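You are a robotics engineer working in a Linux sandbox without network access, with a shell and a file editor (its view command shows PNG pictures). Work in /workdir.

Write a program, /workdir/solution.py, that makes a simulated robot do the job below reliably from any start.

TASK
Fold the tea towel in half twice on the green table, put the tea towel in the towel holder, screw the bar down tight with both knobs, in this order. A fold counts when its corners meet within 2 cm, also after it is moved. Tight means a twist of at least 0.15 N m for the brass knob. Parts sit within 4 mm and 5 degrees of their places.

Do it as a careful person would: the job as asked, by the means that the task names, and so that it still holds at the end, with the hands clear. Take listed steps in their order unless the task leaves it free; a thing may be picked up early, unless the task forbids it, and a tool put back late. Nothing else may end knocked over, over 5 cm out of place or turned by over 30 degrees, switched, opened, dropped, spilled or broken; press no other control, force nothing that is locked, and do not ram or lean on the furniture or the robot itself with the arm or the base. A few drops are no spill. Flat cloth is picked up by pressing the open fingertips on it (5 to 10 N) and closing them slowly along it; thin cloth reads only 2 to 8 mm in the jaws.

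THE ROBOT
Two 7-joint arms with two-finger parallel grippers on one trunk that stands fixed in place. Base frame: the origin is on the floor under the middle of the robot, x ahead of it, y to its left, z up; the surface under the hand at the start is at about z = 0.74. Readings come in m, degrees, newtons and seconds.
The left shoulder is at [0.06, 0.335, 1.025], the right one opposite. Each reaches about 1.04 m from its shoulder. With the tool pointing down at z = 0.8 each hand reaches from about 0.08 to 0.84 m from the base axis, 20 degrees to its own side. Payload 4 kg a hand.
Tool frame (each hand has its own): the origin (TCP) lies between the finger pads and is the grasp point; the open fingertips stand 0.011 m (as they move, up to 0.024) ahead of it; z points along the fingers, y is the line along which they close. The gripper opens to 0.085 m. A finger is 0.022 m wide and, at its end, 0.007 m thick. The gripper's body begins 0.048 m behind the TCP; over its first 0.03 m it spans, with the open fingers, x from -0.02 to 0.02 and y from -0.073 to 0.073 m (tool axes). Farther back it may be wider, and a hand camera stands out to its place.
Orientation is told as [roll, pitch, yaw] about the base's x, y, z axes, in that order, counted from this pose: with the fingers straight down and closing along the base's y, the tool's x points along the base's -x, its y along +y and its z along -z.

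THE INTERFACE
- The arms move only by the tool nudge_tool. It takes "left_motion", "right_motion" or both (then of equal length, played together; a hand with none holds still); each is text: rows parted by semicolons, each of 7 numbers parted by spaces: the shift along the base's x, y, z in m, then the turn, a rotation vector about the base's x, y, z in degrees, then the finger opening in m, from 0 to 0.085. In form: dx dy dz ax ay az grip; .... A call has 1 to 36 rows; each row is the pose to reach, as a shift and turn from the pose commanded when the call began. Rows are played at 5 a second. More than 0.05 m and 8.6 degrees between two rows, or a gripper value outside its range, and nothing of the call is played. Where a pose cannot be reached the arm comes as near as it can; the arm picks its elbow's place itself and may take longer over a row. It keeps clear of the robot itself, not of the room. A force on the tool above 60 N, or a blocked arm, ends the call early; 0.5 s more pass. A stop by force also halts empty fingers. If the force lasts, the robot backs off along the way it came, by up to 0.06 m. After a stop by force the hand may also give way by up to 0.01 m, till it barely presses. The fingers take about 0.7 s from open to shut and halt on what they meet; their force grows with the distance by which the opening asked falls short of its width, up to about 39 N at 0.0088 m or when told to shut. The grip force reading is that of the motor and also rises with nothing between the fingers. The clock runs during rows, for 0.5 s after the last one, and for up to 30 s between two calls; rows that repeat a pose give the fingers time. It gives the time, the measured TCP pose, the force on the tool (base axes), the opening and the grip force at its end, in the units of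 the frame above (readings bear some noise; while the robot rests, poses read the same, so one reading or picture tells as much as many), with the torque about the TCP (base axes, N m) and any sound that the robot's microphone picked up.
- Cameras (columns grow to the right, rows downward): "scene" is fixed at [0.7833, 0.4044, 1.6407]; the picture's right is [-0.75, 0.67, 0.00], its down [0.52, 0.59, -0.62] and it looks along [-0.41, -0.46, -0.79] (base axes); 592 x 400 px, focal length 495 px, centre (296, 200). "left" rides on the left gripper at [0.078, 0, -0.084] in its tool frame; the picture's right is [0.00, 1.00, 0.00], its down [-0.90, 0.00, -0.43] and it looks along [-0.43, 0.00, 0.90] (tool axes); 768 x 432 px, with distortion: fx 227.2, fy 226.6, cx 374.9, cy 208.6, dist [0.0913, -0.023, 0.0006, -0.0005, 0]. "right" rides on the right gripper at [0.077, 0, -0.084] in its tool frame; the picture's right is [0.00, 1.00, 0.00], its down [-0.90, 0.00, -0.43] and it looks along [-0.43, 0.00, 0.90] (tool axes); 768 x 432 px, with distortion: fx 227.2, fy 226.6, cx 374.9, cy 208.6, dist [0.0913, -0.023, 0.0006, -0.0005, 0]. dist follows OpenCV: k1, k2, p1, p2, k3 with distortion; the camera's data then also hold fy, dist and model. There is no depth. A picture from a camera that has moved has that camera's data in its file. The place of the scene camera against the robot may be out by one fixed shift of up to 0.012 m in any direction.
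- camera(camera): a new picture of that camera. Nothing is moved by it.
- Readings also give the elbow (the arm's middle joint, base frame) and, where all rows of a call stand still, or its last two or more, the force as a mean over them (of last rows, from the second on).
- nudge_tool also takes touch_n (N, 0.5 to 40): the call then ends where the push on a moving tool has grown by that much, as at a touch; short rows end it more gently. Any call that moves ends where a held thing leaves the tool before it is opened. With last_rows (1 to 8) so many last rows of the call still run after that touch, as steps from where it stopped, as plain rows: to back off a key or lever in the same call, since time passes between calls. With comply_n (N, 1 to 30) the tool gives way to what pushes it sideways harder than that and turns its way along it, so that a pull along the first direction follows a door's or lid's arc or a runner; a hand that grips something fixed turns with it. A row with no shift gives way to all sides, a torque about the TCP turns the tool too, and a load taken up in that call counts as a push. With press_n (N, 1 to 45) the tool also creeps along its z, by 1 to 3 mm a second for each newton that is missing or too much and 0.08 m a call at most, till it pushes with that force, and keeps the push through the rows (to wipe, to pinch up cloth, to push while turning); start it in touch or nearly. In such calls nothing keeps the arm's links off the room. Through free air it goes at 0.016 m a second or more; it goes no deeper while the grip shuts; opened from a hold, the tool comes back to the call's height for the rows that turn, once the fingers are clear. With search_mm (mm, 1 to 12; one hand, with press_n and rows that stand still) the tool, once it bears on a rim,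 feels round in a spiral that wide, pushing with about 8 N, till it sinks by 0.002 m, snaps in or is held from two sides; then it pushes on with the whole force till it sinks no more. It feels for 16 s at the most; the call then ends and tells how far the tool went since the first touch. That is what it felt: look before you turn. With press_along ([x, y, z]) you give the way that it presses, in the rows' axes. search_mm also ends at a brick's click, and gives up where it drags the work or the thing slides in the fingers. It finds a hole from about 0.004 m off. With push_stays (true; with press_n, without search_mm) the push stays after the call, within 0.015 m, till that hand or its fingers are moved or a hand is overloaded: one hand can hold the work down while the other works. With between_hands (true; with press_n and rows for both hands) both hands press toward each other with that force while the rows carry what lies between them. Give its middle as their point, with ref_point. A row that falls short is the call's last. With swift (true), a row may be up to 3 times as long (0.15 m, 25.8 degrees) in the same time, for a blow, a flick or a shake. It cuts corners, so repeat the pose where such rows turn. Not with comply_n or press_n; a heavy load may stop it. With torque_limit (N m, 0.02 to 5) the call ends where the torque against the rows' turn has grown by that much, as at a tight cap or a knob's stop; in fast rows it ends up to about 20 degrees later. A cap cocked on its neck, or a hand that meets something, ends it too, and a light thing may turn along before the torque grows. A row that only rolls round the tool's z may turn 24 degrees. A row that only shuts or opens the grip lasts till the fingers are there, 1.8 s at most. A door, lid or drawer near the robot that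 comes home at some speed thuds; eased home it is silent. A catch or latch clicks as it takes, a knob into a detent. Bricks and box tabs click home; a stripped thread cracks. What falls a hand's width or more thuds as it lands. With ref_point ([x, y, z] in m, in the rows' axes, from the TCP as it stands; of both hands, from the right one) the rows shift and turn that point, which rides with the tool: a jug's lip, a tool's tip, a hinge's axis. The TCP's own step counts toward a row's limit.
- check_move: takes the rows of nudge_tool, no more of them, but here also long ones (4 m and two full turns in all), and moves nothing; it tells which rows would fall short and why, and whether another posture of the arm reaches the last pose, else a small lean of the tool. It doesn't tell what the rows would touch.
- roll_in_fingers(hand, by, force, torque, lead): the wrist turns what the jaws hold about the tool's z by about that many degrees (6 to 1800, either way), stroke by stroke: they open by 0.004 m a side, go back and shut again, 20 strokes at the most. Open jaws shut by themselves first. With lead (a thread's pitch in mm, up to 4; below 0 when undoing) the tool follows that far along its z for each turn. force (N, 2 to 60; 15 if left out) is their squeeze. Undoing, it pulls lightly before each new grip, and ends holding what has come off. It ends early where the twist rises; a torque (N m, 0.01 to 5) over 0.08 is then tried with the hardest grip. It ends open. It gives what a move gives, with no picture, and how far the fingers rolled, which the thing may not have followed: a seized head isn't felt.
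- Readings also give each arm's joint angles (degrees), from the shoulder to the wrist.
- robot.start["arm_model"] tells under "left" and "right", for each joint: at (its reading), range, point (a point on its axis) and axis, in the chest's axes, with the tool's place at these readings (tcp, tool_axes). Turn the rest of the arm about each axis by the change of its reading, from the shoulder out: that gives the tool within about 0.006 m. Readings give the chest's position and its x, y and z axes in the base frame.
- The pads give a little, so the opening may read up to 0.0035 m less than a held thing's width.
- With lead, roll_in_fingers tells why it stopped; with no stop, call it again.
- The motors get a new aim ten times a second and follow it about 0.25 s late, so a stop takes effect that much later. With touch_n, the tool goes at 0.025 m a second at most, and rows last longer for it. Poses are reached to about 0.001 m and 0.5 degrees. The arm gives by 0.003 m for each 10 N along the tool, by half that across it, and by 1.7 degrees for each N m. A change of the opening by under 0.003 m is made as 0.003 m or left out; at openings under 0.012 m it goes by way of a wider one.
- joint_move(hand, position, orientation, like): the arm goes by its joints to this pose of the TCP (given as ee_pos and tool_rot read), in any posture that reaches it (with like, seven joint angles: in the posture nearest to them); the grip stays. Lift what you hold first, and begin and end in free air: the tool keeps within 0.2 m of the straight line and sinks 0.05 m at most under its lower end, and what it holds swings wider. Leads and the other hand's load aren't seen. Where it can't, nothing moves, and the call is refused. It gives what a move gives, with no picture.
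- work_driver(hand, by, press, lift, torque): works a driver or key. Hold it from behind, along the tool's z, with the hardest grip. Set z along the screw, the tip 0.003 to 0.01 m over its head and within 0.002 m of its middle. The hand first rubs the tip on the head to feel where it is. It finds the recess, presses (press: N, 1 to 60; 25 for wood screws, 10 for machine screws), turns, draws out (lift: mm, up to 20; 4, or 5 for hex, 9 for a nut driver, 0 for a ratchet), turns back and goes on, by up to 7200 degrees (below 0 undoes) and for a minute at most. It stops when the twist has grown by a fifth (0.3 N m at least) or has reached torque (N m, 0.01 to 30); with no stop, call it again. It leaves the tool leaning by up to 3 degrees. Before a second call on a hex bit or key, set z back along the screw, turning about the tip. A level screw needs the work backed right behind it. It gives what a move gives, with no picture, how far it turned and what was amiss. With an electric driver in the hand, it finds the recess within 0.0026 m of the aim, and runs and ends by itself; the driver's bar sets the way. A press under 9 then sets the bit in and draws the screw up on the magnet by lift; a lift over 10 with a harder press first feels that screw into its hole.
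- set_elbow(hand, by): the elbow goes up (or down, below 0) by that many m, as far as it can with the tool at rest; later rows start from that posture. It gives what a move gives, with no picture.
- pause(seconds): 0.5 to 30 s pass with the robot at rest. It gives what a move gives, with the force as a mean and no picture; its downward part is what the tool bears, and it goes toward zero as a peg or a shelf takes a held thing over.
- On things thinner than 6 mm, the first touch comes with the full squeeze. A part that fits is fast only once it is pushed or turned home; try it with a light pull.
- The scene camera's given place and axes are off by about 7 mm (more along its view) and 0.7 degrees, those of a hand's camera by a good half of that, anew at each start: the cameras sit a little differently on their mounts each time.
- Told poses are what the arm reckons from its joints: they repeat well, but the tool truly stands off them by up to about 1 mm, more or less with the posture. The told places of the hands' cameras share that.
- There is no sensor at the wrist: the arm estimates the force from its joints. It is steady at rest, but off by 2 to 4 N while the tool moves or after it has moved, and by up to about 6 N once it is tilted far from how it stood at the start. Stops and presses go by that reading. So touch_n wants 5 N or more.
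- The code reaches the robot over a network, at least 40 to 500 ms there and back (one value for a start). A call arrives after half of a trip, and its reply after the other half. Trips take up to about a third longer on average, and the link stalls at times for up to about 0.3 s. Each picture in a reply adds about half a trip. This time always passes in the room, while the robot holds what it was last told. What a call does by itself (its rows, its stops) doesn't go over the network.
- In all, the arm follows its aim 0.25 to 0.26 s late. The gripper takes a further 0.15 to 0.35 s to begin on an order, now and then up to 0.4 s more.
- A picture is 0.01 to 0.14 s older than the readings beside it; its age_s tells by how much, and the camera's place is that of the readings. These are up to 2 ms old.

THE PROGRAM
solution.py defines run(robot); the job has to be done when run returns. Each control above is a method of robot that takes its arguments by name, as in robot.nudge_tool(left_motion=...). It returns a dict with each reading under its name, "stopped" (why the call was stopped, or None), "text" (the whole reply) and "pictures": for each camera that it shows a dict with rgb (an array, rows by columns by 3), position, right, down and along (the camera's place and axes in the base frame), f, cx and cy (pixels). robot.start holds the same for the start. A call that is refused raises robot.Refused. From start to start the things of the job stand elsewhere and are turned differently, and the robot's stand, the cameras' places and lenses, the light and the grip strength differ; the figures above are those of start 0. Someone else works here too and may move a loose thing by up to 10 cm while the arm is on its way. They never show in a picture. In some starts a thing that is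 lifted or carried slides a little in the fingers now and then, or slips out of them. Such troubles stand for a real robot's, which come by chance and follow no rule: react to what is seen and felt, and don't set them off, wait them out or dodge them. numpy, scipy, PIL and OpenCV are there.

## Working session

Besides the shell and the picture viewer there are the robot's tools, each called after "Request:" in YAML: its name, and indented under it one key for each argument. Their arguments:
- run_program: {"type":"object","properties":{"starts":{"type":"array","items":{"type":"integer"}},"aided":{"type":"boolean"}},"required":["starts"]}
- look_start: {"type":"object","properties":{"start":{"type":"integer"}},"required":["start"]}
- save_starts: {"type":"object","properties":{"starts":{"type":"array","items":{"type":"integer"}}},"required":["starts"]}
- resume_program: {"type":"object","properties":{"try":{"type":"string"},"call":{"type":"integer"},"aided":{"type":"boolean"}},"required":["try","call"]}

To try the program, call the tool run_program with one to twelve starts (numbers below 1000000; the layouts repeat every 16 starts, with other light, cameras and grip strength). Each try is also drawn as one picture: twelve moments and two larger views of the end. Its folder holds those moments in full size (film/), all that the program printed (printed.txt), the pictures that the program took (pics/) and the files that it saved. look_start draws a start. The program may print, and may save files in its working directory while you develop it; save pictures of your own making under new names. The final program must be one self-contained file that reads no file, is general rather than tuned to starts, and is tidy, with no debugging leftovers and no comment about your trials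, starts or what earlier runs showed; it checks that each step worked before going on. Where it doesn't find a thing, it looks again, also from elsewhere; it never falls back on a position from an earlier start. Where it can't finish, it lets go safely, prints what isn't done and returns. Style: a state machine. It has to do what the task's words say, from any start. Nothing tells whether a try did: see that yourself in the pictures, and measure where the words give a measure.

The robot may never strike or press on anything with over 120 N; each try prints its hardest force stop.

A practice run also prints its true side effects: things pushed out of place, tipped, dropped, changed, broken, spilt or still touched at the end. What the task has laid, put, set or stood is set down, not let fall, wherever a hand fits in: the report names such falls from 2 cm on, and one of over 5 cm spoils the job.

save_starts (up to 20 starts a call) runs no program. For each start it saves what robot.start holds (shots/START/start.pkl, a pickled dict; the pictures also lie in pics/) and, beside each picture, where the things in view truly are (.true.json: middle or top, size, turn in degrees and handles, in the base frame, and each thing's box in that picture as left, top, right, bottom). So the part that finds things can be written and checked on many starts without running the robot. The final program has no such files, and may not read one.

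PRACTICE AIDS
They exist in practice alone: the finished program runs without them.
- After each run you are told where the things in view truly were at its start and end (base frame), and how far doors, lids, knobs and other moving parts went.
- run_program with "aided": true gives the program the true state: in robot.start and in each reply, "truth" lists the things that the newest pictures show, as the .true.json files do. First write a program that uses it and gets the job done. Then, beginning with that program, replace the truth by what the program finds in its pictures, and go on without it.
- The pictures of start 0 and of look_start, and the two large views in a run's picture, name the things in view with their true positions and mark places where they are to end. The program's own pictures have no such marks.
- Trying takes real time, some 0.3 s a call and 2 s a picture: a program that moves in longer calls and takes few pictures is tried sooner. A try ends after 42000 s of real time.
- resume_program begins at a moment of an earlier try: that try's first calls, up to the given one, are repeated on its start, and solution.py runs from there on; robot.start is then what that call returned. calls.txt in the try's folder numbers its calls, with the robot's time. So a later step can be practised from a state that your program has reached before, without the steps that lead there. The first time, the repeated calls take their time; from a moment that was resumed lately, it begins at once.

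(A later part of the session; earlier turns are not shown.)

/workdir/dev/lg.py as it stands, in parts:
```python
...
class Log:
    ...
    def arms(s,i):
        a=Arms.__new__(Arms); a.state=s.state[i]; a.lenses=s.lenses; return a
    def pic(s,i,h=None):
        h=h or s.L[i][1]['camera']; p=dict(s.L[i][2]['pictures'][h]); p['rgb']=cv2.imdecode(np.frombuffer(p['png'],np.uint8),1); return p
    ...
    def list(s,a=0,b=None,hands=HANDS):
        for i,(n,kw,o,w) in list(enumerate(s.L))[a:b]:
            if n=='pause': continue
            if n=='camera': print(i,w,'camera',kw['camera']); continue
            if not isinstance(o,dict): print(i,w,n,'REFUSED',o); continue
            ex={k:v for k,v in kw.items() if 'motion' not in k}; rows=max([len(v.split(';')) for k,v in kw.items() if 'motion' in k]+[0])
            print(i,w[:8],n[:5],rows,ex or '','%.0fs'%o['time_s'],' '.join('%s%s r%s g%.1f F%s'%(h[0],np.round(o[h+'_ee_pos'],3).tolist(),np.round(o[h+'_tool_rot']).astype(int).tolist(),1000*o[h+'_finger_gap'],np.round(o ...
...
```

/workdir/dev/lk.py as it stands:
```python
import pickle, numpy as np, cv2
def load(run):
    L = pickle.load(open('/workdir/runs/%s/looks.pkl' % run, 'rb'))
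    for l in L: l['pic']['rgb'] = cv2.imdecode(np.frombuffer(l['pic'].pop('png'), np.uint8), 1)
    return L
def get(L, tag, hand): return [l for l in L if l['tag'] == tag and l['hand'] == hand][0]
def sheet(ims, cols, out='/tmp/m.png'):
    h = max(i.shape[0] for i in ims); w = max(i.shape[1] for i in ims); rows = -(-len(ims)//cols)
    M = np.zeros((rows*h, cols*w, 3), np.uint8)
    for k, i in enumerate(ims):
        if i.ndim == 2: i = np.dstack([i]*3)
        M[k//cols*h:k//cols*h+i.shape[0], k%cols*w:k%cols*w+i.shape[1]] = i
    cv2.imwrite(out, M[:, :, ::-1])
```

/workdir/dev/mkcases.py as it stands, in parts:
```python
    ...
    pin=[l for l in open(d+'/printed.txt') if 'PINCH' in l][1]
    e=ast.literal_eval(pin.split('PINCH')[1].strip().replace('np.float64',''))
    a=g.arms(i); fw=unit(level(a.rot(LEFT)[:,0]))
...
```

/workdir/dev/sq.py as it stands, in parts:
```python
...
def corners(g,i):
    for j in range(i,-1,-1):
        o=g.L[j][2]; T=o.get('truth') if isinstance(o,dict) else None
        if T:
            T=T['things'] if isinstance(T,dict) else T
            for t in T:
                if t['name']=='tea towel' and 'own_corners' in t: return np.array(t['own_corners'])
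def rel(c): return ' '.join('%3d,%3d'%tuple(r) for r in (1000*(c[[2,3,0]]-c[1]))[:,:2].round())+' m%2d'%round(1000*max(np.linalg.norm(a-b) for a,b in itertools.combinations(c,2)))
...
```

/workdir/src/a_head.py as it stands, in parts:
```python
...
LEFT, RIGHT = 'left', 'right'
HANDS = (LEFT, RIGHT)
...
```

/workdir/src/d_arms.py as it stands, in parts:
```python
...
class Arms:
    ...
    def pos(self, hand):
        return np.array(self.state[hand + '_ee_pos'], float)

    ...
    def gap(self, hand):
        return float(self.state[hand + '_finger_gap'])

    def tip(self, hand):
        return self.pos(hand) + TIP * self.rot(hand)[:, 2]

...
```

```bash
cd /workdir; sed -n '1,/>> lay_bar/p' runs/028_start3/printed.txt | grep -v 'SAW find_end\|SAW find_holder\|^\.\.\.\|PARTS' | sed 's/np.float64//g; s/, /,/g' | cut -c1-230; cat dev/lg.py
```

```text
variant 3 14
>> survey call 0 t=0 real=0
>> clear_way call 18 t=40 real=130
   SAW find_bar (array([[ 0.3713,-0.0981, 0.756 ],
       [ 0.654 ,-0.1279, 0.756 ]]),True)
>> fold_once call 26 t=54 real=175
   PINCH {'left': ([0.367,0.202],2.3),'right': ([0.3672,-0.0402],2.6)}
   SAW lift_edge {'left': array([0.6263,0.2667,0.741 ]),'right': array([ 0.6249,-0.0475, 0.741 ])}
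   TRUE fold_once c1 [0.627,0.265,0.741] rel [[1,1,2],[-1,-310,9],[-3,-313,0]] max 314 top 0.753
>> check_towel call 43 t=98 real=693
After step 1 the left corners are 1 mm apart.
After step 1 the right corners are 3 mm apart.
   TRUE check_towel c1 [0.627,0.265,0.741] rel [[1,1,2],[-1,-310,9],[-3,-313,0]] max 314 top 0.753
>> clear_way call 55 t=119 real=763
>> fold_twice call 55 t=119 real=764
   PINCH {'left': ([0.5947,-0.047],6.9),'right': ([0.4322,-0.049],5.3)}
   SAW left_behind -0.007925763606623898
   SAW lift_edge {'left': array([0.6178,0.1729,0.741 ]),'right': array([0.3999,0.1676,0.741 ])}
   TRUE fold_twice c1 [0.616,0.172,0.741] rel [[1,1,2],[5,-64,26],[-1,-69,8]] max 70 top 0.767
>> check_towel call 75 t=159 real=1310
After step 2 the left corners are 36 mm apart.
   TRUE check_towel c1 [0.592,0.207,0.741] rel [[0,2,2],[20,-67,13],[14,-78,7]] max 81 top 0.762
>> clear_way call 109 t=220 real=1619
>> stow call 119 t=235 real=1669
   PINCH {'right': ([0.4658,0.0241],5.9)}
   TRUE stow c1 [0.601,-0.182,0.749] rel [[1,1,2],[18,-73,12],[12,-83,7]] max 85 top 0.767
>> check_stowed call 139 t=283 real=2230
After step 3 the left corners are 23 mm apart.
   TRUE check_stowed c1 [0.601,-0.182,0.749] rel [[17,-6,0],[23,-79,14],[19,-90,7]] max 92 top 0.766
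>> lay_bar call 184 t=351 real=2491
import sys, pickle; sys.path.insert(0,'/workdir/dev')
from lk import sheet
for f in ('a_head','b_vis','c_parts','d_arms','e_cloth','f_job'): exec(open('/workdir/src/%s.py'%f).read())
np.set_printoptions(precision=4,suppress=True,linewidth=200)
class Log:
    def __init__(s,run):
        s.L=pickle.load(open('/workdir/runs/%s/log.pkl'%run,'rb')); s.lenses={h:Lens() for h in HANDS}
        s.state=[]; st=None
        for n,kw,o,w in s.L:
            if isinstance(o,dict) and 'left_ee_pos' in o: st=o
            s.state.append(st)
        s.cams=[i for i,l in enumerate(s.L) if l[0]=='camera']
    def arms(s,i):
        a=Arms.__new__(Arms); a.state=s.state[i]; a.lenses=s.lenses; return a
    def pic(s,i,h=None):
        h=h or s.L[i][1]['camera']; p=dict(s.L[i][2]['pictures'][h]); p['rgb']=cv2.imdecode(np.frombuffer(p['png'],np.uint8),1); return p
    def view(s,i,h=None):
        h=h or s.L[i][1]['camera']; return s.arms(i).view(h,s.pic(i,h))
    def cal(s):
        for h in HANDS:
            c=[i for i in s.cams if s.L[i][3]=='survey' and s.L[i][1]['camera']==h]
            vs=[s.view(0,h)]+[s.view(i) for i in c]
            if not calibrate(vs): print('cal?',h,calibrate(vs[1:]))
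        return s
    def truth(s,i,name):
        for j in range(i,-1,-1):
            o=s.L[j][2]
            T=o.get('truth') if isinstance(o,dict) else None
            if T:
                T=T['things'] if isinstance(T,dict) else T
                r=[t for t in T if t['name']==name and ('centre' in t)]
                if r: return r
    def list(s,a=0,b=None,hands=HANDS):
        for i,(n,kw,o,w) in list(enumerate(s.L))[a:b]:
            if n=='pause': continue
            if n=='camera': print(i,w,'camera',kw['camera']); continue
            if not isinstance(o,dict): print(i,w,n,'REFUSED',o); continue
            ex={k:v for k,v in kw.items() if 'motion' not in k}; rows=max([len(v.split(';')) for k,v in kw.items() if 'motion' in k]+[0])
            print(i,w[:8],n[:5],rows,ex or '','%.0fs'%o['time_s'],' '.join('%s%s r%s g%.1f F%s'%(h[0],np.round(o[h+'_ee_pos'],3).tolist(),np.round(o[h+'_tool_rot']).astype(int).tolist(),1000*o[h+'_finger_gap'],np.round(o[h+'_ft_force']).astype(int).tolist()) for h in hands if h+'_motion' in kw or n!='nudge_tool').replace(', ',','),(o['stopped'] or '')[:60])
def show(plan, mask=None, pts=(), k=1):
    G=np.exp(plan.light)*130; im=np.dstack([G*np.exp(plan.red-.1),G,G*np.exp(plan.blue-.05)])*plan.seen[...,None]
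    im=np.clip(im,0,255).astype(np.uint8)
    if mask is not None: im[mask&~ndimage.binary_erosion(mask)]=(0,0,255)
    im=cv2.resize(im,None,fx=k,fy=k,interpolation=cv2.INTER_NEAREST)
    for i,p in enumerate(pts):
        c=(plan.cells(np.array(p))+.5)*k; cv2.drawMarker(im,(int(c[1]),int(c[0])),[(255,255,0),(0,255,255),(255,0,255),(0,255,0)][i%4],0,7)
    return im[::-1,::-1]
```

```bash
cd /workdir; cat dev/lk.py | head -30; python3 - <<'E'
exec(open('/workdir/dev/lg.py').read())
exec(open('/workdir/dev/sq.py').read().split("if __name__")[0].split("import itertools")[1]); import itertools
g=Log('028_start3')
g.list(55,110)
for i in range(55,110):
    if g.L[i][0]=='nudge_tool': 
        c=corners(g,i); print(i,(c*1000).round().astype(int).tolist())
E
```

```text
import pickle, numpy as np, cv2
def load(run):
    L = pickle.load(open('/workdir/runs/%s/looks.pkl' % run, 'rb'))
    for l in L: l['pic']['rgb'] = cv2.imdecode(np.frombuffer(l['pic'].pop('png'), np.uint8), 1)
    return L
def get(L, tag, hand): return [l for l in L if l['tag'] == tag and l['hand'] == hand][0]
def sheet(ims, cols, out='/tmp/m.png'):
    h = max(i.shape[0] for i in ims); w = max(i.shape[1] for i in ims); rows = -(-len(ims)//cols)
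    M = np.zeros((rows*h, cols*w, 3), np.uint8)
    for k, i in enumerate(ims):
        if i.ndim == 2: i = np.dstack([i]*3)
        M[k//cols*h:k//cols*h+i.shape[0], k%cols*w:k%cols*w+i.shape[1]] = i
    cv2.imwrite(out, M[:, :, ::-1])
55 check_towel camera right
56 fold_twi nudge 5  122s l[0.558,0.169,0.864] r[0,0,-180] g85.1 F[0,0,1] r[0.391,-0.034,0.824] r[0,0,-179] g85.1 F[-2,-1,1] 
57 fold_twi nudge 5  124s l[0.559,-0.032,0.824] r[0,0,-179] g85.1 F[0,2,2] r[0.391,-0.034,0.823] r[0,0,-180] g85.1 F[-2,0,1] 
59 fold_twice camera left
61 fold_twice camera right
62 fold_twi nudge 2  128s l[0.595,-0.026,0.785] r[-2,0,-180] g58.4 F[0,0,2] r[0.432,-0.031,0.786] r[-3,0,-180] g54.5 F[0,0,1] 
63 fold_twi nudge 5 {'touch_n': 9} 130s l[0.594,-0.028,0.763] r[-2,0,-180] g58.4 F[1,0,2] r[0.432,-0.031,0.764] r[-3,0,-180] g54.5 F[-2,1,1] 
64 fold_twi nudge 7 {'press_n': 8} 132s l[0.595,-0.028,0.76] r[-2,0,-180] g59.1 F[-1,1,8] r[0.432,-0.03,0.761] r[-2,0,-180] g55.1 F[-3,-1,8] 
65 fold_twi nudge 31  144s l[0.595,-0.005,0.766] r[-7,0,-179] g6.9 F[1,-2,8] r[0.433,-0.009,0.765] r[-7,0,-179] g5.3 F[1,-1,4] 
66 fold_twi nudge 3  145s l[0.595,-0.016,0.8] r[0,0,-180] g6.3 F[1,1,1] r[0.433,-0.021,0.804] r[0,0,-180] g5.3 F[-1,1,1] 
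68 fold_twice camera left
69 fold_twi nudge 10  149s l[0.594,0.023,0.883] r[0,0,-180] g6.3 F[0,-1,1] r[0.432,0.019,0.887] r[0,0,-180] g5.3 F[-3,0,1] 
71 fold_twice camera left
73 fold_twice camera right
74 fold_twi nudge 12  155s l[0.59,0.139,0.774] r[22,0,-179] g6.3 F[-3,-3,2] r[0.429,0.139,0.773] r[22,0,-180] g5.0 F[-1,0,2] 
75 fold_twi nudge 14  159s l[0.59,0.131,0.885] r[0,0,-179] g34.3 F[0,0,0] r[0.428,0.13,0.884] r[0,0,-179] g34.0 F[-1,1,1] 
76 check_to nudge 3  161s l[0.59,0.23,0.886] r[0,0,-180] g34.3 F[1,-1,0] r[0.428,0.032,0.884] r[0,0,-179] g34.0 F[-2,0,0] 
77 check_to joint 0 {'hand': 'left', 'position': [0.5903, 0.2295, 0.8855], 'orientation': [-0.29998857712801796, -0.00261794868828513, -89.99999314647165], 'like': [11.251743091546693, 35, 0, 80, 0, 65, -101.2517430915467]} 167s l[0.591,0.229,0.886] r[0,0,-90] g34.3 F[0,-1,1] r[0.428,0.032,0.884] r[0,0,-179] g34.0 F[-2,0,0] 
78 check_to joint 0 {'hand': 'right', 'position': [0.4285, 0.0316, 0.8841], 'orientation': [-0.0971984224579028, -0.20137642602298036, 90.0003453441204], 'like': [44.85190893938875, 35, 0, 80, 0, 65, -134.85190893938875]} 173s l[0.591,0.229,0.885] r[0,0,-90] g34.3 F[0,-1,1] r[0.428,0.032,0.884] r[0,0,90] g34.0 F[-1,0,1] 
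79 check_to nudge 5  176s l[0.58,0.183,0.95] r[0,0,-90] g85.1 F[0,0,0] r[0.58,-0.061,0.951] r[0,0,90] g85.1 F[-2,0,0] 
81 check_towel camera left
82 check_towel camera right
83 check_to joint 0 {'hand': 'left', 'position': [0.5795, 0.1833, 0.9496], 'orientation': [-0.19917752298901606, -0.10162831950356815, 179.63273796939947], 'like': [16.278414143977503, 35, 0, 80, 0, 65, -15.910800934560939]} 183s l[0.58,0.184,0.95] r[0,0,180] g85.1 F[0,0,1] r[0.58,-0.061,0.95] r[0,0,90] g85.1 F[-2,0,0] 
84 check_to nudge 3  185s l[0.526,0.161,0.86] r[0,0,179] g85.1 F[0,-1,0] 
86 check_towel camera left
87 check_to nudge 4  188s l[0.589,0.125,0.799] r[0,0,180] g0.0 F[-1,-1,-1] 
88 check_to nudge 3  190s l[0.588,0.124,0.771] r[0,0,180] g0.0 F[-1,0,6] 
89 check_to nudge 5 {'press_n': 3} 191s l[0.588,0.124,0.771] r[0,0,180] g0.0 F[0,0,3] 
90 check_to nudge 11  194s l[0.581,0.14,0.805] r[0,0,180] g0.0 F[2,1,0] 
91 check_to nudge 2  195s l[0.581,0.14,0.85] r[0,0,180] g0.0 F[-1,0,2] 
92 check_to nudge 2  197s l[0.526,0.162,0.86] r[0,0,180] g85.1 F[1,0,1] 
94 check_towel camera left
95 check_to nudge 4  200s l[0.578,0.146,0.799] r[0,0,180] g0.0 F[2,0,1] 
96 check_to nudge 3  201s l[0.579,0.145,0.77] r[0,0,180] g0.0 F[0,1,2] 
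97 check_to nudge 5 {'press_n': 3} 203s l[0.578,0.145,0.77] r[0,0,180] g0.0 F[0,0,3] 
98 check_to nudge 11  206s l[0.57,0.161,0.804] r[0,0,180] g0.0 F[-1,-1,0] 
99 check_to nudge 2  207s l[0.57,0.161,0.85] r[0,0,180] g0.0 F[0,0,2] 
100 check_to nudge 1  208s l[0.526,0.162,0.86] r[0,0,180] g85.1 F[0,-1,0] 
102 check_towel camera left
103 check_to nudge 3  211s l[0.536,0.149,0.8] r[0,0,180] g0.0 F[1,1,1] 
104 check_to nudge 3  212s l[0.535,0.149,0.77] r[0,0,180] g0.0 F[-2,0,4] 
105 check_to nudge 5 {'press_n': 3} 214s l[0.535,0.149,0.77] r[0,0,180] g0.0 F[-2,0,3] 
106 check_to nudge 11  218s l[0.552,0.176,0.805] r[0,0,180] g0.0 F[1,-1,0] 
107 check_to nudge 2  219s l[0.526,0.162,0.86] r[0,0,180] g85.1 F[-1,1,1] 
109 check_towel camera left
56 [[624, -48, 741], [627, 265, 741], [628, 266, 743], [626, -45, 750]]
57 [[624, -48, 741], [627, 265, 741], [628, 266, 743], [626, -45, 750]]
62 [[624, -48, 741], [627, 265, 741], [628, 266, 743], [626, -45, 750]]
63 [[624, -48, 741], [627, 265, 741], [628, 266, 743], [626, -45, 750]]
64 [[624, -48, 741], [627, 265, 741], [628, 266, 743], [626, -45, 751]]
65 [[619, -4, 741], [625, 264, 741], [626, 265, 743], [621, -14, 749]]
66 [[619, -17, 772], [617, 254, 741], [618, 255, 743], [621, -25, 784]]
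69 [[617, 22, 856], [617, 170, 741], [618, 171, 743], [619, 12, 868]]
74 [[614, 127, 751], [616, 172, 741], [617, 173, 743], [616, 124, 764]]
75 [[615, 103, 749], [616, 172, 741], [617, 173, 743], [621, 108, 767]]
76 [[615, 103, 749], [616, 172, 741], [617, 173, 743], [621, 108, 767]]
79 [[615, 103, 749], [616, 172, 741], [617, 173, 743], [621, 108, 767]]
84 [[615, 103, 749], [616, 172, 741], [617, 173, 743], [621, 108, 767]]
87 [[615, 103, 749], [616, 172, 741], [617, 173, 743], [621, 108, 767]]
88 [[614, 94, 749], [615, 174, 741], [616, 176, 743], [618, 107, 759]]
89 [[613, 94, 749], [615, 174, 741], [616, 176, 743], [617, 107, 759]]
90 [[610, 112, 748], [604, 191, 741], [604, 193, 743], [615, 123, 755]]
91 [[610, 112, 748], [604, 191, 741], [604, 193, 743], [615, 123, 755]]
92 [[610, 112, 748], [604, 191, 741], [604, 193, 743], [615, 123, 755]]
95 [[610, 112, 748], [604, 191, 741], [604, 193, 743], [615, 123, 755]]
96 [[610, 111, 749], [604, 191, 741], [605, 193, 743], [615, 121, 756]]
97 [[610, 111, 749], [604, 191, 741], [605, 193, 743], [614, 122, 756]]
98 [[605, 128, 748], [591, 207, 741], [591, 209, 743], [609, 139, 754]]
99 [[605, 128, 748], [591, 207, 741], [591, 209, 743], [609, 139, 754]]
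100 [[605, 128, 748], [591, 207, 741], [591, 209, 743], [609, 139, 754]]
103 [[605, 128, 748], [591, 207, 741], [591, 209, 743], [609, 139, 754]]
104 [[605, 128, 748], [591, 207, 741], [592, 209, 743], [610, 140, 755]]
105 [[605, 128, 748], [591, 207, 741], [592, 209, 743], [610, 139, 755]]
106 [[606, 129, 748], [592, 207, 741], [592, 209, 743], [612, 140, 754]]
107 [[606, 129, 748], [592, 207, 741], [592, 209, 743], [612, 140, 754]]
```

```bash
cd /workdir; cat > dev/f2.py <<'E'
import sys,re,glob
exec(open('/workdir/dev/lg.py').read())
exec(open('/workdir/dev/sq.py').read().split("if __name__")[0].split("import itertools")[1]); import itertools
for R in sys.argv[1:]:
  for d in sorted(glob.glob('/workdir/runs/%s_start*'%R),key=lambda d:int(d.split('start')[1])):
    run=d.split('/')[-1]
    try: g=Log(run)
    except Exception: continue
    nud=[i for i,l in enumerate(g.L) if l[3]=='fold_twice' and l[0]=='nudge_tool']
    if not nud: continue
    k=[n for n,i in enumerate(nud) if 'press_n' in g.L[i][1]][0]
    p,s=nud[k],nud[k+1]
    try: c0=corners(g,p); c1=corners(g,s); c2=corners(g,nud[k+2]); ce=corners(g,nud[-1])
    except Exception: continue
    if c0 is None: continue
    a0,a1,a2=g.arms(p),g.arms(s),g.arms(nud[k+2])
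    print(run.ljust(11),'z%.1f %.1f'%tuple(1000*(a0.pos(h)[2]-.76) for h in HANDS),'F%.0f %.0f'%tuple(a1.state[h+'_ft_force'][2] for h in HANDS),'gap %.1f %.1f'%tuple(1000*a2.gap(h) for h in HANDS),'mv',(1000*(c1-c0)[[0,3]]).round().astype(int)[:,1:].tolist(),'lift',(1000*(c2[[0,3]]-a2.tip(LEFT))).round().astype(int)[:,1:].tolist(),'end',rel(ce),'dt%.0f'%(a1.state['time_s']-a0.state['time_s']))
E
python3 dev/f2.py 023 024 027 028
```

```text
023_start0  z0.9 1.5 F7 5 gap 6.1 3.2 mv [[37, 0], [22, -4]] lift [[-2, -1], [-12, 11]] end   1,  1   1,  4 -12, -8 m20 dt12
023_start1  z0.4 0.6 F5 5 gap 6.8 6.8 mv [[41, 0], [29, -3]] lift [[-1, -1], [-10, 10]] end   0,  1   4,  2   1, -7 m10 dt8
023_start2  z-0.6 1.4 F4 5 gap 7.6 7.2 mv [[46, 0], [33, -3]] lift [[-4, -3], [-11, 10]] end   1,  0   8, -1   4, -9 m12 dt13
023_start3  z2.7 1.1 F6 4 gap 7.6 6.3 mv [[32, 0], [19, -1]] lift [[-2, -3], [-11, 8]] end   0,  2   6,  9   2,  2 m13 dt7
023_start4  z1.0 1.6 F4 4 gap 8.0 6.5 mv [[38, 0], [26, -5]] lift [[-2, -2], [-11, 7]] end   2,  1   8,  4   4, -6 m18 dt12
023_start5  z-0.2 1.6 F7 5 gap 8.4 6.8 mv [[40, 0], [26, -4]] lift [[-2, -1], [-12, 9]] end   2, -2   8,  0   4, -9 m11 dt12
023_start6  z-1.1 1.0 F5 8 gap 6.7 7.2 mv [[45, 1], [30, -4]] lift [[-3, -3], [-12, 9]] end   1,  2   6,  1  -1, -7 m11 dt13
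023_start7  z3.3 1.3 F5 5 gap 2.5 7.1 mv [[29, 0], [25, -4]] lift [[-30, -38], [0, 4]] end   1,  2   0, -4   0, -8 m16 dt7
023_start8  z0.9 1.6 F4 5 gap 5.9 5.9 mv [[37, 0], [21, -1]] lift [[-1, -3], [-10, 8]] end   0,  2   5,  6  -1, -1 m10 dt7
023_start9  z-0.3 1.5 F7 6 gap 8.1 7.3 mv [[44, 0], [31, -3]] lift [[0, -1], [-10, 6]] end   1,  0   3,  3   1, -6 m 9 dt7
023_start10 z-0.8 1.9 F4 6 gap 7.9 5.9 mv [[47, 0], [35, -7]] lift [[-2, -3], [-10, 8]] end   2,  0   4,  0   3,-11 m19 dt12
023_start11 z2.5 0.7 F7 5 gap 2.4 6.1 mv [[26, 0], [23, 13]] lift [[-30, -39], [0, 27]] end   2,  0  -1,  1  -1, -6 m10 dt8
024_start12 z0.7 1.3 F5 5 gap 7.9 6.3 mv [[42, 0], [31, -6]] lift [[-1, -4], [-10, 7]] end   2, -1   5,  0   4, -9 m12 dt12
024_start13 z0.4 1.5 F6 4 gap 6.1 6.1 mv [[42, 0], [26, 0]] lift [[-1, -1], [-12, 9]] end   1,  0   3,  1  -4, -7 m15 dt7
024_start14 z0.4 1.4 F8 4 gap 6.3 5.9 mv [[40, 0], [27, -1]] lift [[-2, -1], [-10, 9]] end   1,  0   6,  2   1, -8 m14 dt12
024_start15 z0.3 1.2 F4 4 gap 6.5 5.9 mv [[41, 0], [27, 1]] lift [[-2, -3], [-11, 9]] end  -1,  4   1,  6  -4, -2 m 9 dt12
024_start33 z0.3 1.2 F8 3 gap 7.2 5.6 mv [[42, 0], [31, -6]] lift [[-2, -1], [-12, 6]] end   1,  1   3,  5   1, -3 m 8 dt7
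024_start34 z-0.2 1.0 F5 7 gap 7.6 6.4 mv [[43, 0], [30, -3]] lift [[-1, -2], [-12, 7]] end   0,  1   1,  4  -1, -6 m10 dt7
024_start35 z0.3 1.4 F7 4 gap 7.1 7.1 mv [[44, 0], [31, -3]] lift [[-2, -2], [-11, 6]] end   1,  0   7,  1   3, -8 m17 dt7
024_start36 z0.1 2.0 F8 5 gap 8.1 6.3 mv [[43, 0], [29, -2]] lift [[-2, -2], [-13, 10]] end  10,-16  14,  7  15,-13 m25 dt7
024_start37 z0.7 0.9 F4 6 gap 7.6 6.0 mv [[43, 0], [31, -4]] lift [[0, -5], [-10, 7]] end   1,  0   6,  1   4, -8 m11 dt12
024_start38 z0.1 1.1 F4 5 gap 7.3 7.3 mv [[43, 0], [30, -5]] lift [[-4, -1], [-11, 9]] end   2,  0   6,  3   3, -6 m10 dt7
024_start39 z0.1 1.4 F5 3 gap 6.5 6.5 mv [[42, 0], [27, -2]] lift [[-1, -2], [-10, 11]] end   0,  1   3,  4  -1, -5 m10 dt12
027_start0  z0.5 1.2 F6 6 gap 5.6 7.7 mv [[42, 1], [25, -5]] lift [[-3, 0], [-12, 7]] end   0,  1   2,  5  -2, -4 m10 dt12
027_start1  z0.2 0.4 F6 3 gap 6.4 4.4 mv [[39, 0], [34, -4]] lift [[-2, -2], [-5, 6]] end   1, -1   3,  0  -6, -8 m14 dt12
027_start2  z0.2 1.5 F6 6 gap 8.8 7.6 mv [[44, 0], [32, -6]] lift [[-2, -2], [-11, 9]] end   2, -1   8, -1   7, -9 m12 dt12
027_start3  z0.2 1.2 F6 6 gap 6.9 6.9 mv [[42, 0], [27, -1]] lift [[-1, -2], [-12, 8]] end   1,  1   4,  3   0, -5 m 9 dt7
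027_start4  z0.1 1.6 F5 6 gap 7.7 6.0 mv [[40, 0], [27, -3]] lift [[-2, -2], [-12, 8]] end   2,  1   2, -1   0,-10 m12 dt12
027_start5  z0.1 1.2 F5 7 gap 7.2 6.8 mv [[44, 0], [40, -5]] lift [[-2, -3], [-2, 3]] end   2, -1   7,  0   6, -9 m13 dt7
027_start6  z-0.1 1.1 F6 4 gap 6.7 6.5 mv [[43, 0], [30, -3]] lift [[-3, -1], [-12, 8]] end   2,  1   5,  2   2, -6 m 9 dt8
027_start7  z0.7 1.4 F6 6 gap 6.8 6.5 mv [[40, 0], [24, 1]] lift [[-1, -2], [-11, 10]] end  -2,  2  -1,  6  -5, -3 m10 dt7
027_start8  z-0.3 1.4 F6 6 gap 6.3 5.9 mv [[43, 0], [28, -2]] lift [[-1, 0], [-13, 8]] end   1,  1   4,  2   0, -5 m 9 dt7
027_start9  z-0.1 1.5 F8 6 gap 6.8 6.8 mv [[43, 0], [29, -5]] lift [[0, -1], [-10, 6]] end   0,  0   4,  3  -1, -6 m10 dt7
027_start11 z0.1 0.8 F7 3 gap 6.1 6.4 mv [[40, 2], [24, -1]] lift [[-2, -1], [-10, 9]] end   1,  3   3,  4  -2, -4 m11 dt12
027_start32 z-0.3 1.3 F6 7 gap 5.3 6.7 mv [[43, 1], [28, -3]] lift [[-2, 1], [-11, 9]] end   1,  2   6, 20   0, 12 m21 dt7
028_start0  z0.3 1.4 F6 4 gap 5.6 7.2 mv [[40, 0], [25, -2]] lift [[-3, -1], [-12, 8]] end   2,  0   8,  1   4, -7 m11 dt12
028_start1  z0.2 0.5 F7 6 gap 6.8 6.4 mv [[39, 0], [24, -1]] lift [[-1, -1], [-11, 11]] end   1,  3   2,  4  -3, -6 m15 dt7
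028_start2  z0.4 1.2 F4 6 gap 8.0 6.8 mv [[46, 0], [32, -5]] lift [[-2, -2], [-12, 7]] end   1,  1   8,  1   5, -7 m10 dt7
028_start3  z0.2 1.2 F8 4 gap 6.3 5.3 mv [[44, 0], [31, -2]] lift [[-2, -4], [-10, 8]] end   1,  1   5,-64  -1,-69 m70 dt12
028_start4  z0.1 1.6 F7 2 gap 7.1 6.0 mv [[40, 0], [27, -1]] lift [[-1, -2], [-10, 8]] end   2,  1  -2,  3  -7, -7 m13 dt12
028_start5  z0.0 1.5 F6 6 gap 6.4 6.8 mv [[40, 0], [25, -3]] lift [[-1, -3], [-11, 6]] end   1,  2   1,  4  -2, -5 m 9 dt12
028_start6  z-0.1 1.2 F8 5 gap 6.5 6.5 mv [[42, 0], [33, -1]] lift [[-2, -1], [-7, 7]] end   2,  0   4,  2   2, -6 m 9 dt8
028_start7  z0.7 1.4 F5 4 gap 8.1 6.5 mv [[42, 0], [29, -3]] lift [[-1, -2], [-10, 8]] end   2,  0  11, -1   8,-11 m21 dt7
028_start8  z-0.2 1.7 F4 4 gap 7.6 6.3 mv [[42, 0], [29, -2]] lift [[-3, -1], [-11, 8]] end   1,  0   6,  3   3, -5 m 9 dt12
028_start9  z-0.3 1.4 F6 4 gap 6.8 6.0 mv [[43, 0], [28, -2]] lift [[0, -1], [-10, 10]] end   0,  2   6,  4   0, -5 m11 dt8
028_start10 z0.2 2.0 F8 4 gap 7.9 6.9 mv [[42, 0], [29, -3]] lift [[-2, -3], [-10, 8]] end   2, -1   7, -1   4,-12 m22 dt12
028_start11 z-0.1 0.7 F7 4 gap 6.7 6.1 mv [[39, 0], [30, -8]] lift [[-2, -4], [-9, 6]] end   1,  1   2,  2   1, -6 m 9 dt7
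```

```bash
cd /workdir; python3 - <<'E'
exec(open('/workdir/dev/lg.py').read())
ims=[]
for run in ('028_start3','028_start6'):
    g=Log(run)
    c=[i for i in g.cams if g.L[i][3]=='fold_twice']
    print(c)
    nxt=[i for i in g.cams if i>c[-1]][:3]
    ims+= [g.pic(i)['rgb'][:,100:668] for i in (c[2],c[3],c[4])]
    ims+= [g.pic(i)['rgb'][:,100:668] for i in nxt]
sheet(ims,3)
E
```

```text
[59, 61, 68, 71, 73]
[67, 69, 76, 79, 81]
```

View /tmp/m.png

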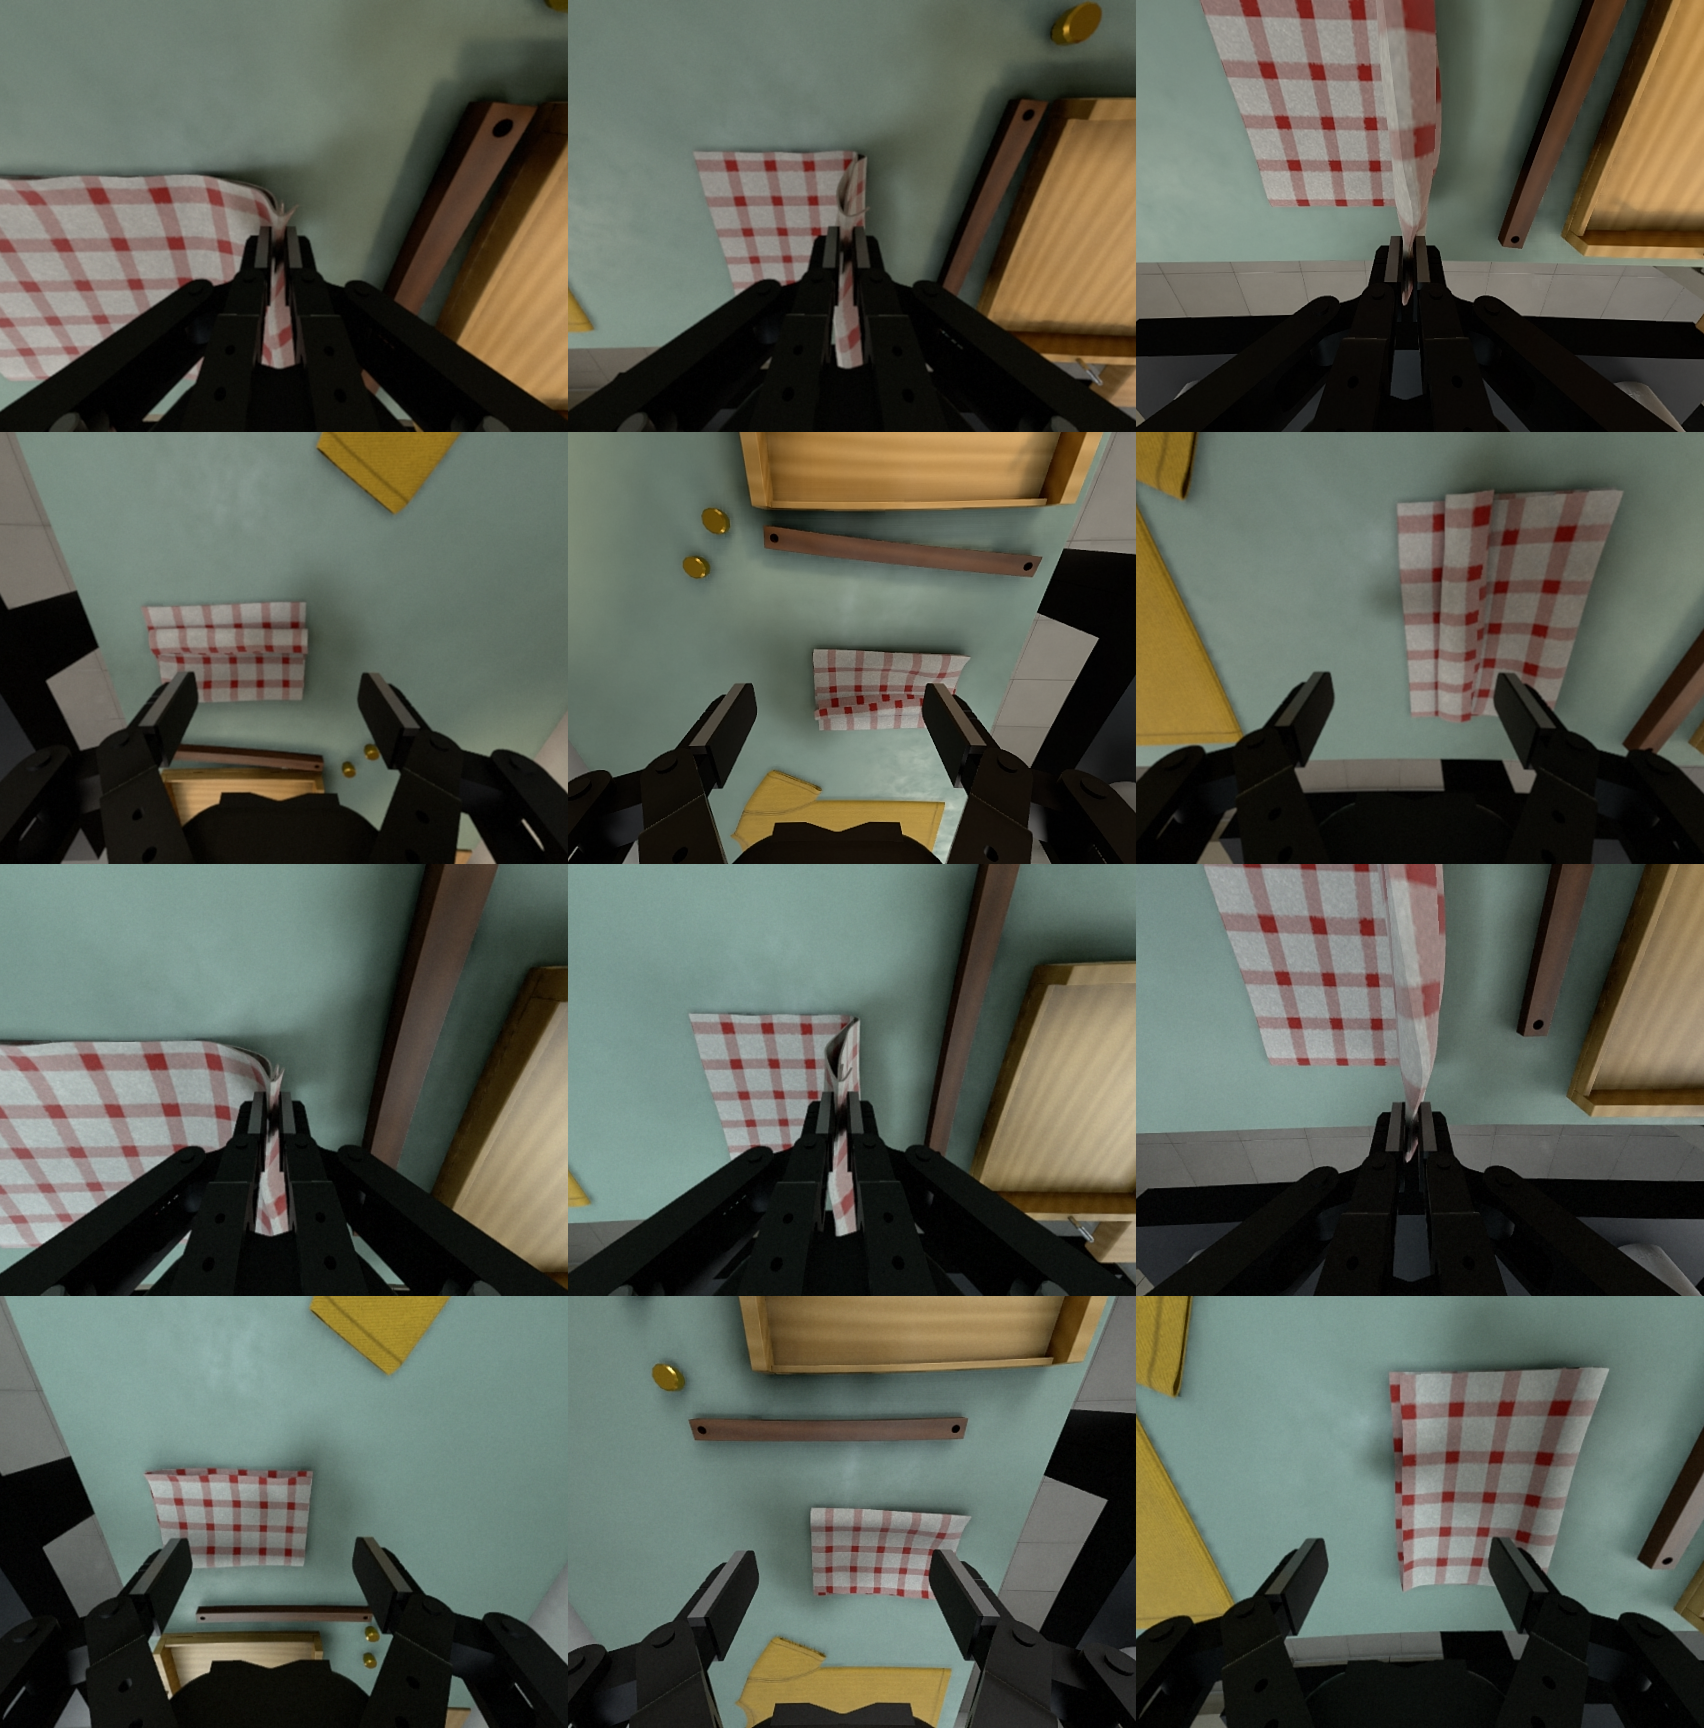

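```bash
cd /workdir; python3 - <<'E'
exec(open('/workdir/dev/lg.py').read())
exec(open('/workdir/dev/sq.py').read().split("if __name__")[0].split("import itertools")[1]); import itertools,glob
for d in sorted(glob.glob('/workdir/runs/02[478]_start*')):
    run=d.split('/')[-1]
    try: g=Log(run)
    except Exception: continue
    nud=[i for i,l in enumerate(g.L) if l[3]=='fold_twice' and l[0]=='nudge_tool']
    if not nud: continue
    i=nud[-2]; a=g.arms(i); c=corners(g,i); t=a.tip(LEFT); ce=corners(g,nud[-1])
    print(run.ljust(12),'tipz %.1f %.1f'%(1000*(t[2]-.74),1000*(a.tip(RIGHT)[2]-.74)),'F',np.round(a.state['left_ft_force']).astype(int),np.round(a.state['right_ft_force']).astype(int),'laid',(1000*(c[[0,3]]-t)).round().astype(int).tolist(),'after',(1000*(ce[[0,3]]-t)).round().astype(int).tolist(),'t%.1f'%(g.state[nud[-1]]['time_s']-a.state['time_s']))
E
```

```text
024_start12  tipz 11.1 10.7 F [-1 -1  0] [1 0 1] laid [[27, -3, -1], [28, -7, 9]] after [[31, 35, -3], [32, 44, -4]] t3.5
024_start13  tipz 12.0 11.5 F [1 0 4] [-1  0  1] laid [[24, -2, 0], [27, -6, 13]] after [[25, 36, 2], [32, 44, -2]] t4.2
024_start14  tipz 11.9 11.2 F [-2  1  1] [0 1 0] laid [[27, -3, 1], [28, -6, 13]] after [[29, 33, 0], [34, 43, -3]] t4.5
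024_start15  tipz 11.6 11.5 F [1 1 2] [-1  0  0] laid [[25, -4, -1], [27, -6, 12]] after [[28, 36, -4], [33, 44, -4]] t3.8
024_start33  tipz 10.8 10.3 F [0 2 2] [2 1 0] laid [[26, -2, 0], [27, -7, 10]] after [[29, 35, -3], [31, 43, -4]] t4.1
024_start34  tipz 11.3 10.5 F [ 2  0 -1] [ 0  1 -1] laid [[27, -3, 2], [28, -7, 11]] after [[29, 35, -4], [31, 45, -5]] t3.5
024_start35  tipz 11.8 11.5 F [-2  1 -2] [0 0 0] laid [[29, -2, 1], [30, -6, 11]] after [[31, 35, 4], [35, 44, -4]] t4.2
024_start36  tipz 12.2 10.8 F [0 2 1] [1 0 2] laid [[26, -2, -2], [29, -6, 14]] after [[37, 26, 5], [36, 46, -6]] t4.3
024_start37  tipz 11.5 11.9 F [-1  0  1] [1 0 0] laid [[26, -4, -2], [29, -7, 9]] after [[32, 36, -4], [34, 45, -4]] t4.3
024_start38  tipz 11.3 10.7 F [2 0 1] [ 1 -2  0] laid [[27, -4, 2], [27, -7, 12]] after [[30, 34, -4], [33, 43, -5]] t3.8
024_start39  tipz 11.5 11.3 F [-2 -2  0] [2 0 1] laid [[27, -4, -1], [30, -6, 13]] after [[30, 35, -5], [34, 44, -7]] t4.2
027_start0   tipz 11.7 11.3 F [ 0 -2  1] [ 0 -1  1] laid [[25, -3, 0], [27, -8, 11]] after [[27, 34, -5], [31, 43, -6]] t3.5
027_start1   tipz 11.6 11.1 F [-1 -1  1] [1 0 2] laid [[24, -3, -1], [27, -2, 7]] after [[22, 35, -1], [31, 43, -1]] t4.5
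027_start11  tipz 12.3 11.5 F [1 0 0] [0 0 2] laid [[24, -4, 1], [27, -7, 12]] after [[26, 36, -1], [31, 44, -2]] t4.1
027_start2   tipz 11.6 11.7 F [-1 -2  2] [-1  2  1] laid [[28, -4, 0], [29, -8, 11]] after [[33, 34, -6], [34, 42, -7]] t4.2
027_start3   tipz 11.4 11.7 F [-3 -1  0] [-2  0  2] laid [[25, -3, 1], [26, -8, 14]] after [[27, 35, -4], [31, 43, -5]] t3.4
027_start32  tipz 11.1 10.6 F [-2  0  0] [ 1 -3 -1] laid [[23, -1, 2], [27, -6, 12]] after [[29, 37, -5], [35, 45, -6]] t3.9
027_start4   tipz 11.9 12.1 F [-1  0  0] [2 0 1] laid [[26, -5, 0], [29, -7, 12]] after [[27, 34, -5], [29, 43, -6]] t4.4
027_start5   tipz 11.4 11.5 F [-2 -1  2] [0 0 0] laid [[25, -2, 0], [28, 0, 5]] after [[31, 36, -3], [32, 45, -3]] t4.5
027_start6   tipz 11.2 10.4 F [ 1 -1  1] [-2 -1 -1] laid [[27, -4, 2], [28, -7, 12]] after [[30, 34, -3], [33, 42, -3]] t4.4
027_start7   tipz 11.7 11.1 F [ 1 -1  1] [1 0 1] laid [[24, -3, 0], [26, -6, 13]] after [[27, 37, -4], [31, 46, -5]] t3.5
027_start8   tipz 11.2 11.2 F [ 1  0 -2] [-1  0 -1] laid [[25, -2, 1], [28, -8, 12]] after [[28, 35, -3], [32, 42, -4]] t4.5
027_start9   tipz 11.5 11.5 F [0 1 1] [-1  1  2] laid [[25, -1, 0], [29, -6, 11]] after [[26, 37, -4], [31, 46, -4]] t4.1
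028_start0   tipz 11.8 11.5 F [ 1 -2  1] [ 0 -1  1] laid [[27, -3, 1], [29, -7, 12]] after [[31, 35, -4], [35, 43, -5]] t4.3
028_start1   tipz 11.2 11.2 F [ 0 -1 -1] [0 0 1] laid [[24, -3, 2], [25, -6, 16]] after [[25, 34, 3], [30, 44, -2]] t3.7
028_start10  tipz 11.3 11.1 F [-1 -2  1] [ 1  3 -1] laid [[26, -3, 0], [28, -6, 11]] after [[29, 32, 8], [32, 43, -3]] t3.6
028_start11  tipz 11.4 10.8 F [0 1 0] [0 0 1] laid [[24, -5, -2], [26, -7, 10]] after [[28, 34, -4], [29, 42, -5]] t3.4
028_start2   tipz 11.7 10.3 F [-1 -2  2] [0 2 1] laid [[29, -3, 1], [30, -7, 11]] after [[31, 35, -5], [34, 43, -6]] t3.5
028_start3   tipz 11.6 11.2 F [-3 -3  2] [-1  0  2] laid [[24, -3, -1], [26, -6, 12]] after [[25, -27, -3], [31, -22, 15]] t4.2
028_start4   tipz 11.6 12.6 F [-1  0  1] [1 0 1] laid [[23, -4, -1], [27, -7, 11]] after [[20, 33, -5], [25, 43, -6]] t3.6
028_start5   tipz 10.9 10.1 F [-1 -1  1] [-2  0  0] laid [[22, -4, -2], [27, -7, 9]] after [[27, 35, -3], [30, 44, -3]] t4.4
028_start6   tipz 11.0 10.9 F [0 1 0] [ 1  0 -1] laid [[26, -3, 1], [27, -4, 9]] after [[28, 34, -3], [30, 42, -3]] t4.3
028_start7   tipz 12.0 12.2 F [ 0 -2  0] [ 2 -1  3] laid [[31, -2, 1], [32, -6, 12]] after [[35, 33, 5], [38, 43, -4]] t4.3
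028_start8   tipz 11.5 11.5 F [ 0  0 -3] [-1  2 -1] laid [[29, -2, 2], [30, -6, 13]] after [[32, 37, -4], [35, 45, -5]] t4.6
028_start9   tipz 11.7 11.4 F [-1  1  1] [-2  0  2] laid [[26, -2, 0], [31, -6, 12]] after [[29, 36, -5], [35, 45, -6]] t4.2
```

```bash
cd /workdir; python3 - <<'E'
exec(open('/workdir/dev/lg.py').read())
exec(open('/workdir/dev/sq.py').read().split("if __name__")[0].split("import itertools")[1]); import itertools,glob
ims=[]
for run in ('028_start4','028_start5'):
    g=Log(run)
    idx=[i for i,l in enumerate(g.L) if l[3] in('stow','check_stowed')]
    last=None
    for i in idx:
        if g.L[i][0]=='nudge_tool':
            c=corners(g,i); a=g.arms(i)
            r=(c*1000).round().astype(int).tolist()
            if r!=last: print(i,g.L[i][3][:5],'tip',(1000*a.tip(RIGHT)).round().astype(int),'g%.1f'%(1000*a.gap(RIGHT)),'F',np.round(a.state['right_ft_force']).astype(int),r)
            last=r
    c=[i for i in g.cams if g.L[i][3]=='stow']; d=[i for i in g.cams if g.L[i][3]=='check_stowed']
    ims+= [g.pic(i)['rgb'][:,100:668] for i in (c[1],c[2],d[3],d[4],d[-2],d[-1])]
sheet(ims,3)
E
```

```text
89 stow tip [431  14 805] g85.2 F [ 1 -1 -1] [[623, 157, 747], [630, 164, 741], [632, 165, 743], [628, 167, 746]]
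95 stow tip [472  37 742] g2.7 F [ 2 -4  5] [[628, 153, 747], [639, 163, 741], [641, 164, 743], [637, 166, 747]]
96 stow tip [466 -12 794] g2.4 F [ 2 -2  0] [[599, 105, 748], [612, 123, 741], [615, 124, 743], [610, 126, 746]]
97 stow tip [ 467 -161  800] g2.4 F [ 2 -1  0] [[574, -20, 748], [583, 7, 741], [585, 8, 743], [579, 9, 747]]
101 stow tip [ 474 -229  795] g2.4 F [ 2  1 -1] [[582, -84, 761], [592, -59, 741], [594, -58, 742], [589, -57, 744]]
102 stow tip [ 474 -298  775] g2.4 F [1 0 0] [[584, -156, 774], [592, -125, 757], [594, -124, 759], [588, -123, 770]]
103 stow tip [ 474 -298  775] g2.4 F [ 0  0 -1] [[584, -157, 774], [592, -125, 757], [594, -124, 759], [588, -123, 771]]
106 stow tip [ 474 -347  766] g2.4 F [1 0 1] [[584, -198, 756], [591, -166, 749], [594, -166, 750], [589, -166, 755]]
107 stow tip [ 472 -353  867] g20.1 F [ 1  0 -1] [[584, -198, 756], [591, -166, 749], [594, -166, 751], [589, -166, 755]]
128 check tip [ 555 -236  752] g0.0 F [-1  0  4] [[583, -199, 758], [591, -166, 749], [594, -166, 751], [589, -166, 755]]
129 check tip [ 562 -206  784] g0.0 F [ 0 -1 -1] [[591, -177, 765], [591, -166, 749], [595, -163, 749], [589, -163, 754]]
136 check tip [ 562 -210  752] g0.0 F [-1 -1  3] [[590, -179, 767], [591, -166, 749], [595, -163, 749], [589, -163, 754]]
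137 check tip [ 563 -199  786] g0.0 F [ 0  1 -2] [[592, -176, 772], [591, -166, 749], [595, -163, 751], [588, -163, 755]]
104 stow tip [425  21 805] g85.3 F [ 1  1 -1] [[626, 161, 748], [628, 166, 741], [629, 168, 743], [629, 170, 748]]
109 stow tip [466  25 741] g43.2 F [-2 -2 14] [[626, 162, 748], [628, 166, 741], [629, 168, 743], [629, 170, 748]]
110 stow tip [468  40 742] g5.6 F [ 2 -5 10] [[619, 159, 748], [629, 166, 741], [630, 168, 743], [629, 170, 747]]
111 stow tip [465  -7 794] g2.4 F [ 1  0 -1] [[586, 114, 747], [606, 131, 741], [607, 132, 743], [602, 135, 747]]
112 stow tip [ 468 -163  799] g2.4 F [ 2  2 -1] [[570, -29, 746], [589, -4, 741], [590, -2, 743], [584, -1, 748]]
113 stow tip [ 468 -163  799] g2.4 F [ 1  2 -1] [[570, -28, 746], [589, -4, 741], [590, -2, 743], [584, 0, 747]]
116 stow tip [ 471 -230  795] g2.4 F [ 0  1 -1] [[579, -98, 762], [599, -74, 751], [600, -72, 753], [595, -70, 763]]
117 stow tip [ 472 -300  775] g2.4 F [0 2 0] [[581, -167, 766], [599, -144, 771], [601, -144, 774], [596, -149, 785]]
118 stow tip [ 472 -299  775] g2.4 F [0 2 0] [[581, -167, 766], [599, -144, 771], [601, -144, 773], [596, -149, 785]]
121 stow tip [ 472 -347  766] g2.4 F [ 2  3 -1] [[576, -206, 755], [592, -179, 749], [593, -178, 751], [589, -177, 757]]
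150 check tip [ 560 -213  786] g0.0 F [ 2  0 -2] [[592, -184, 759], [592, -179, 749], [596, -165, 751], [595, -165, 757]]
157 check tip [ 562 -218  752] g0.0 F [0 1 3] [[591, -185, 762], [592, -179, 749], [597, -165, 750], [595, -165, 756]]
158 check tip [ 564 -202  785] g0.0 F [ 0  0 -1] [[593, -172, 755], [592, -179, 749], [596, -163, 750], [594, -163, 755]]
165 check tip [ 561 -206  753] g0.0 F [0 0 3] [[593, -172, 756], [592, -179, 749], [596, -163, 750], [594, -163, 755]]
166 check tip [ 562 -197  787] g0.0 F [ 1  0 -2] [[594, -169, 763], [592, -179, 749], [595, -163, 750], [594, -163, 755]]
```

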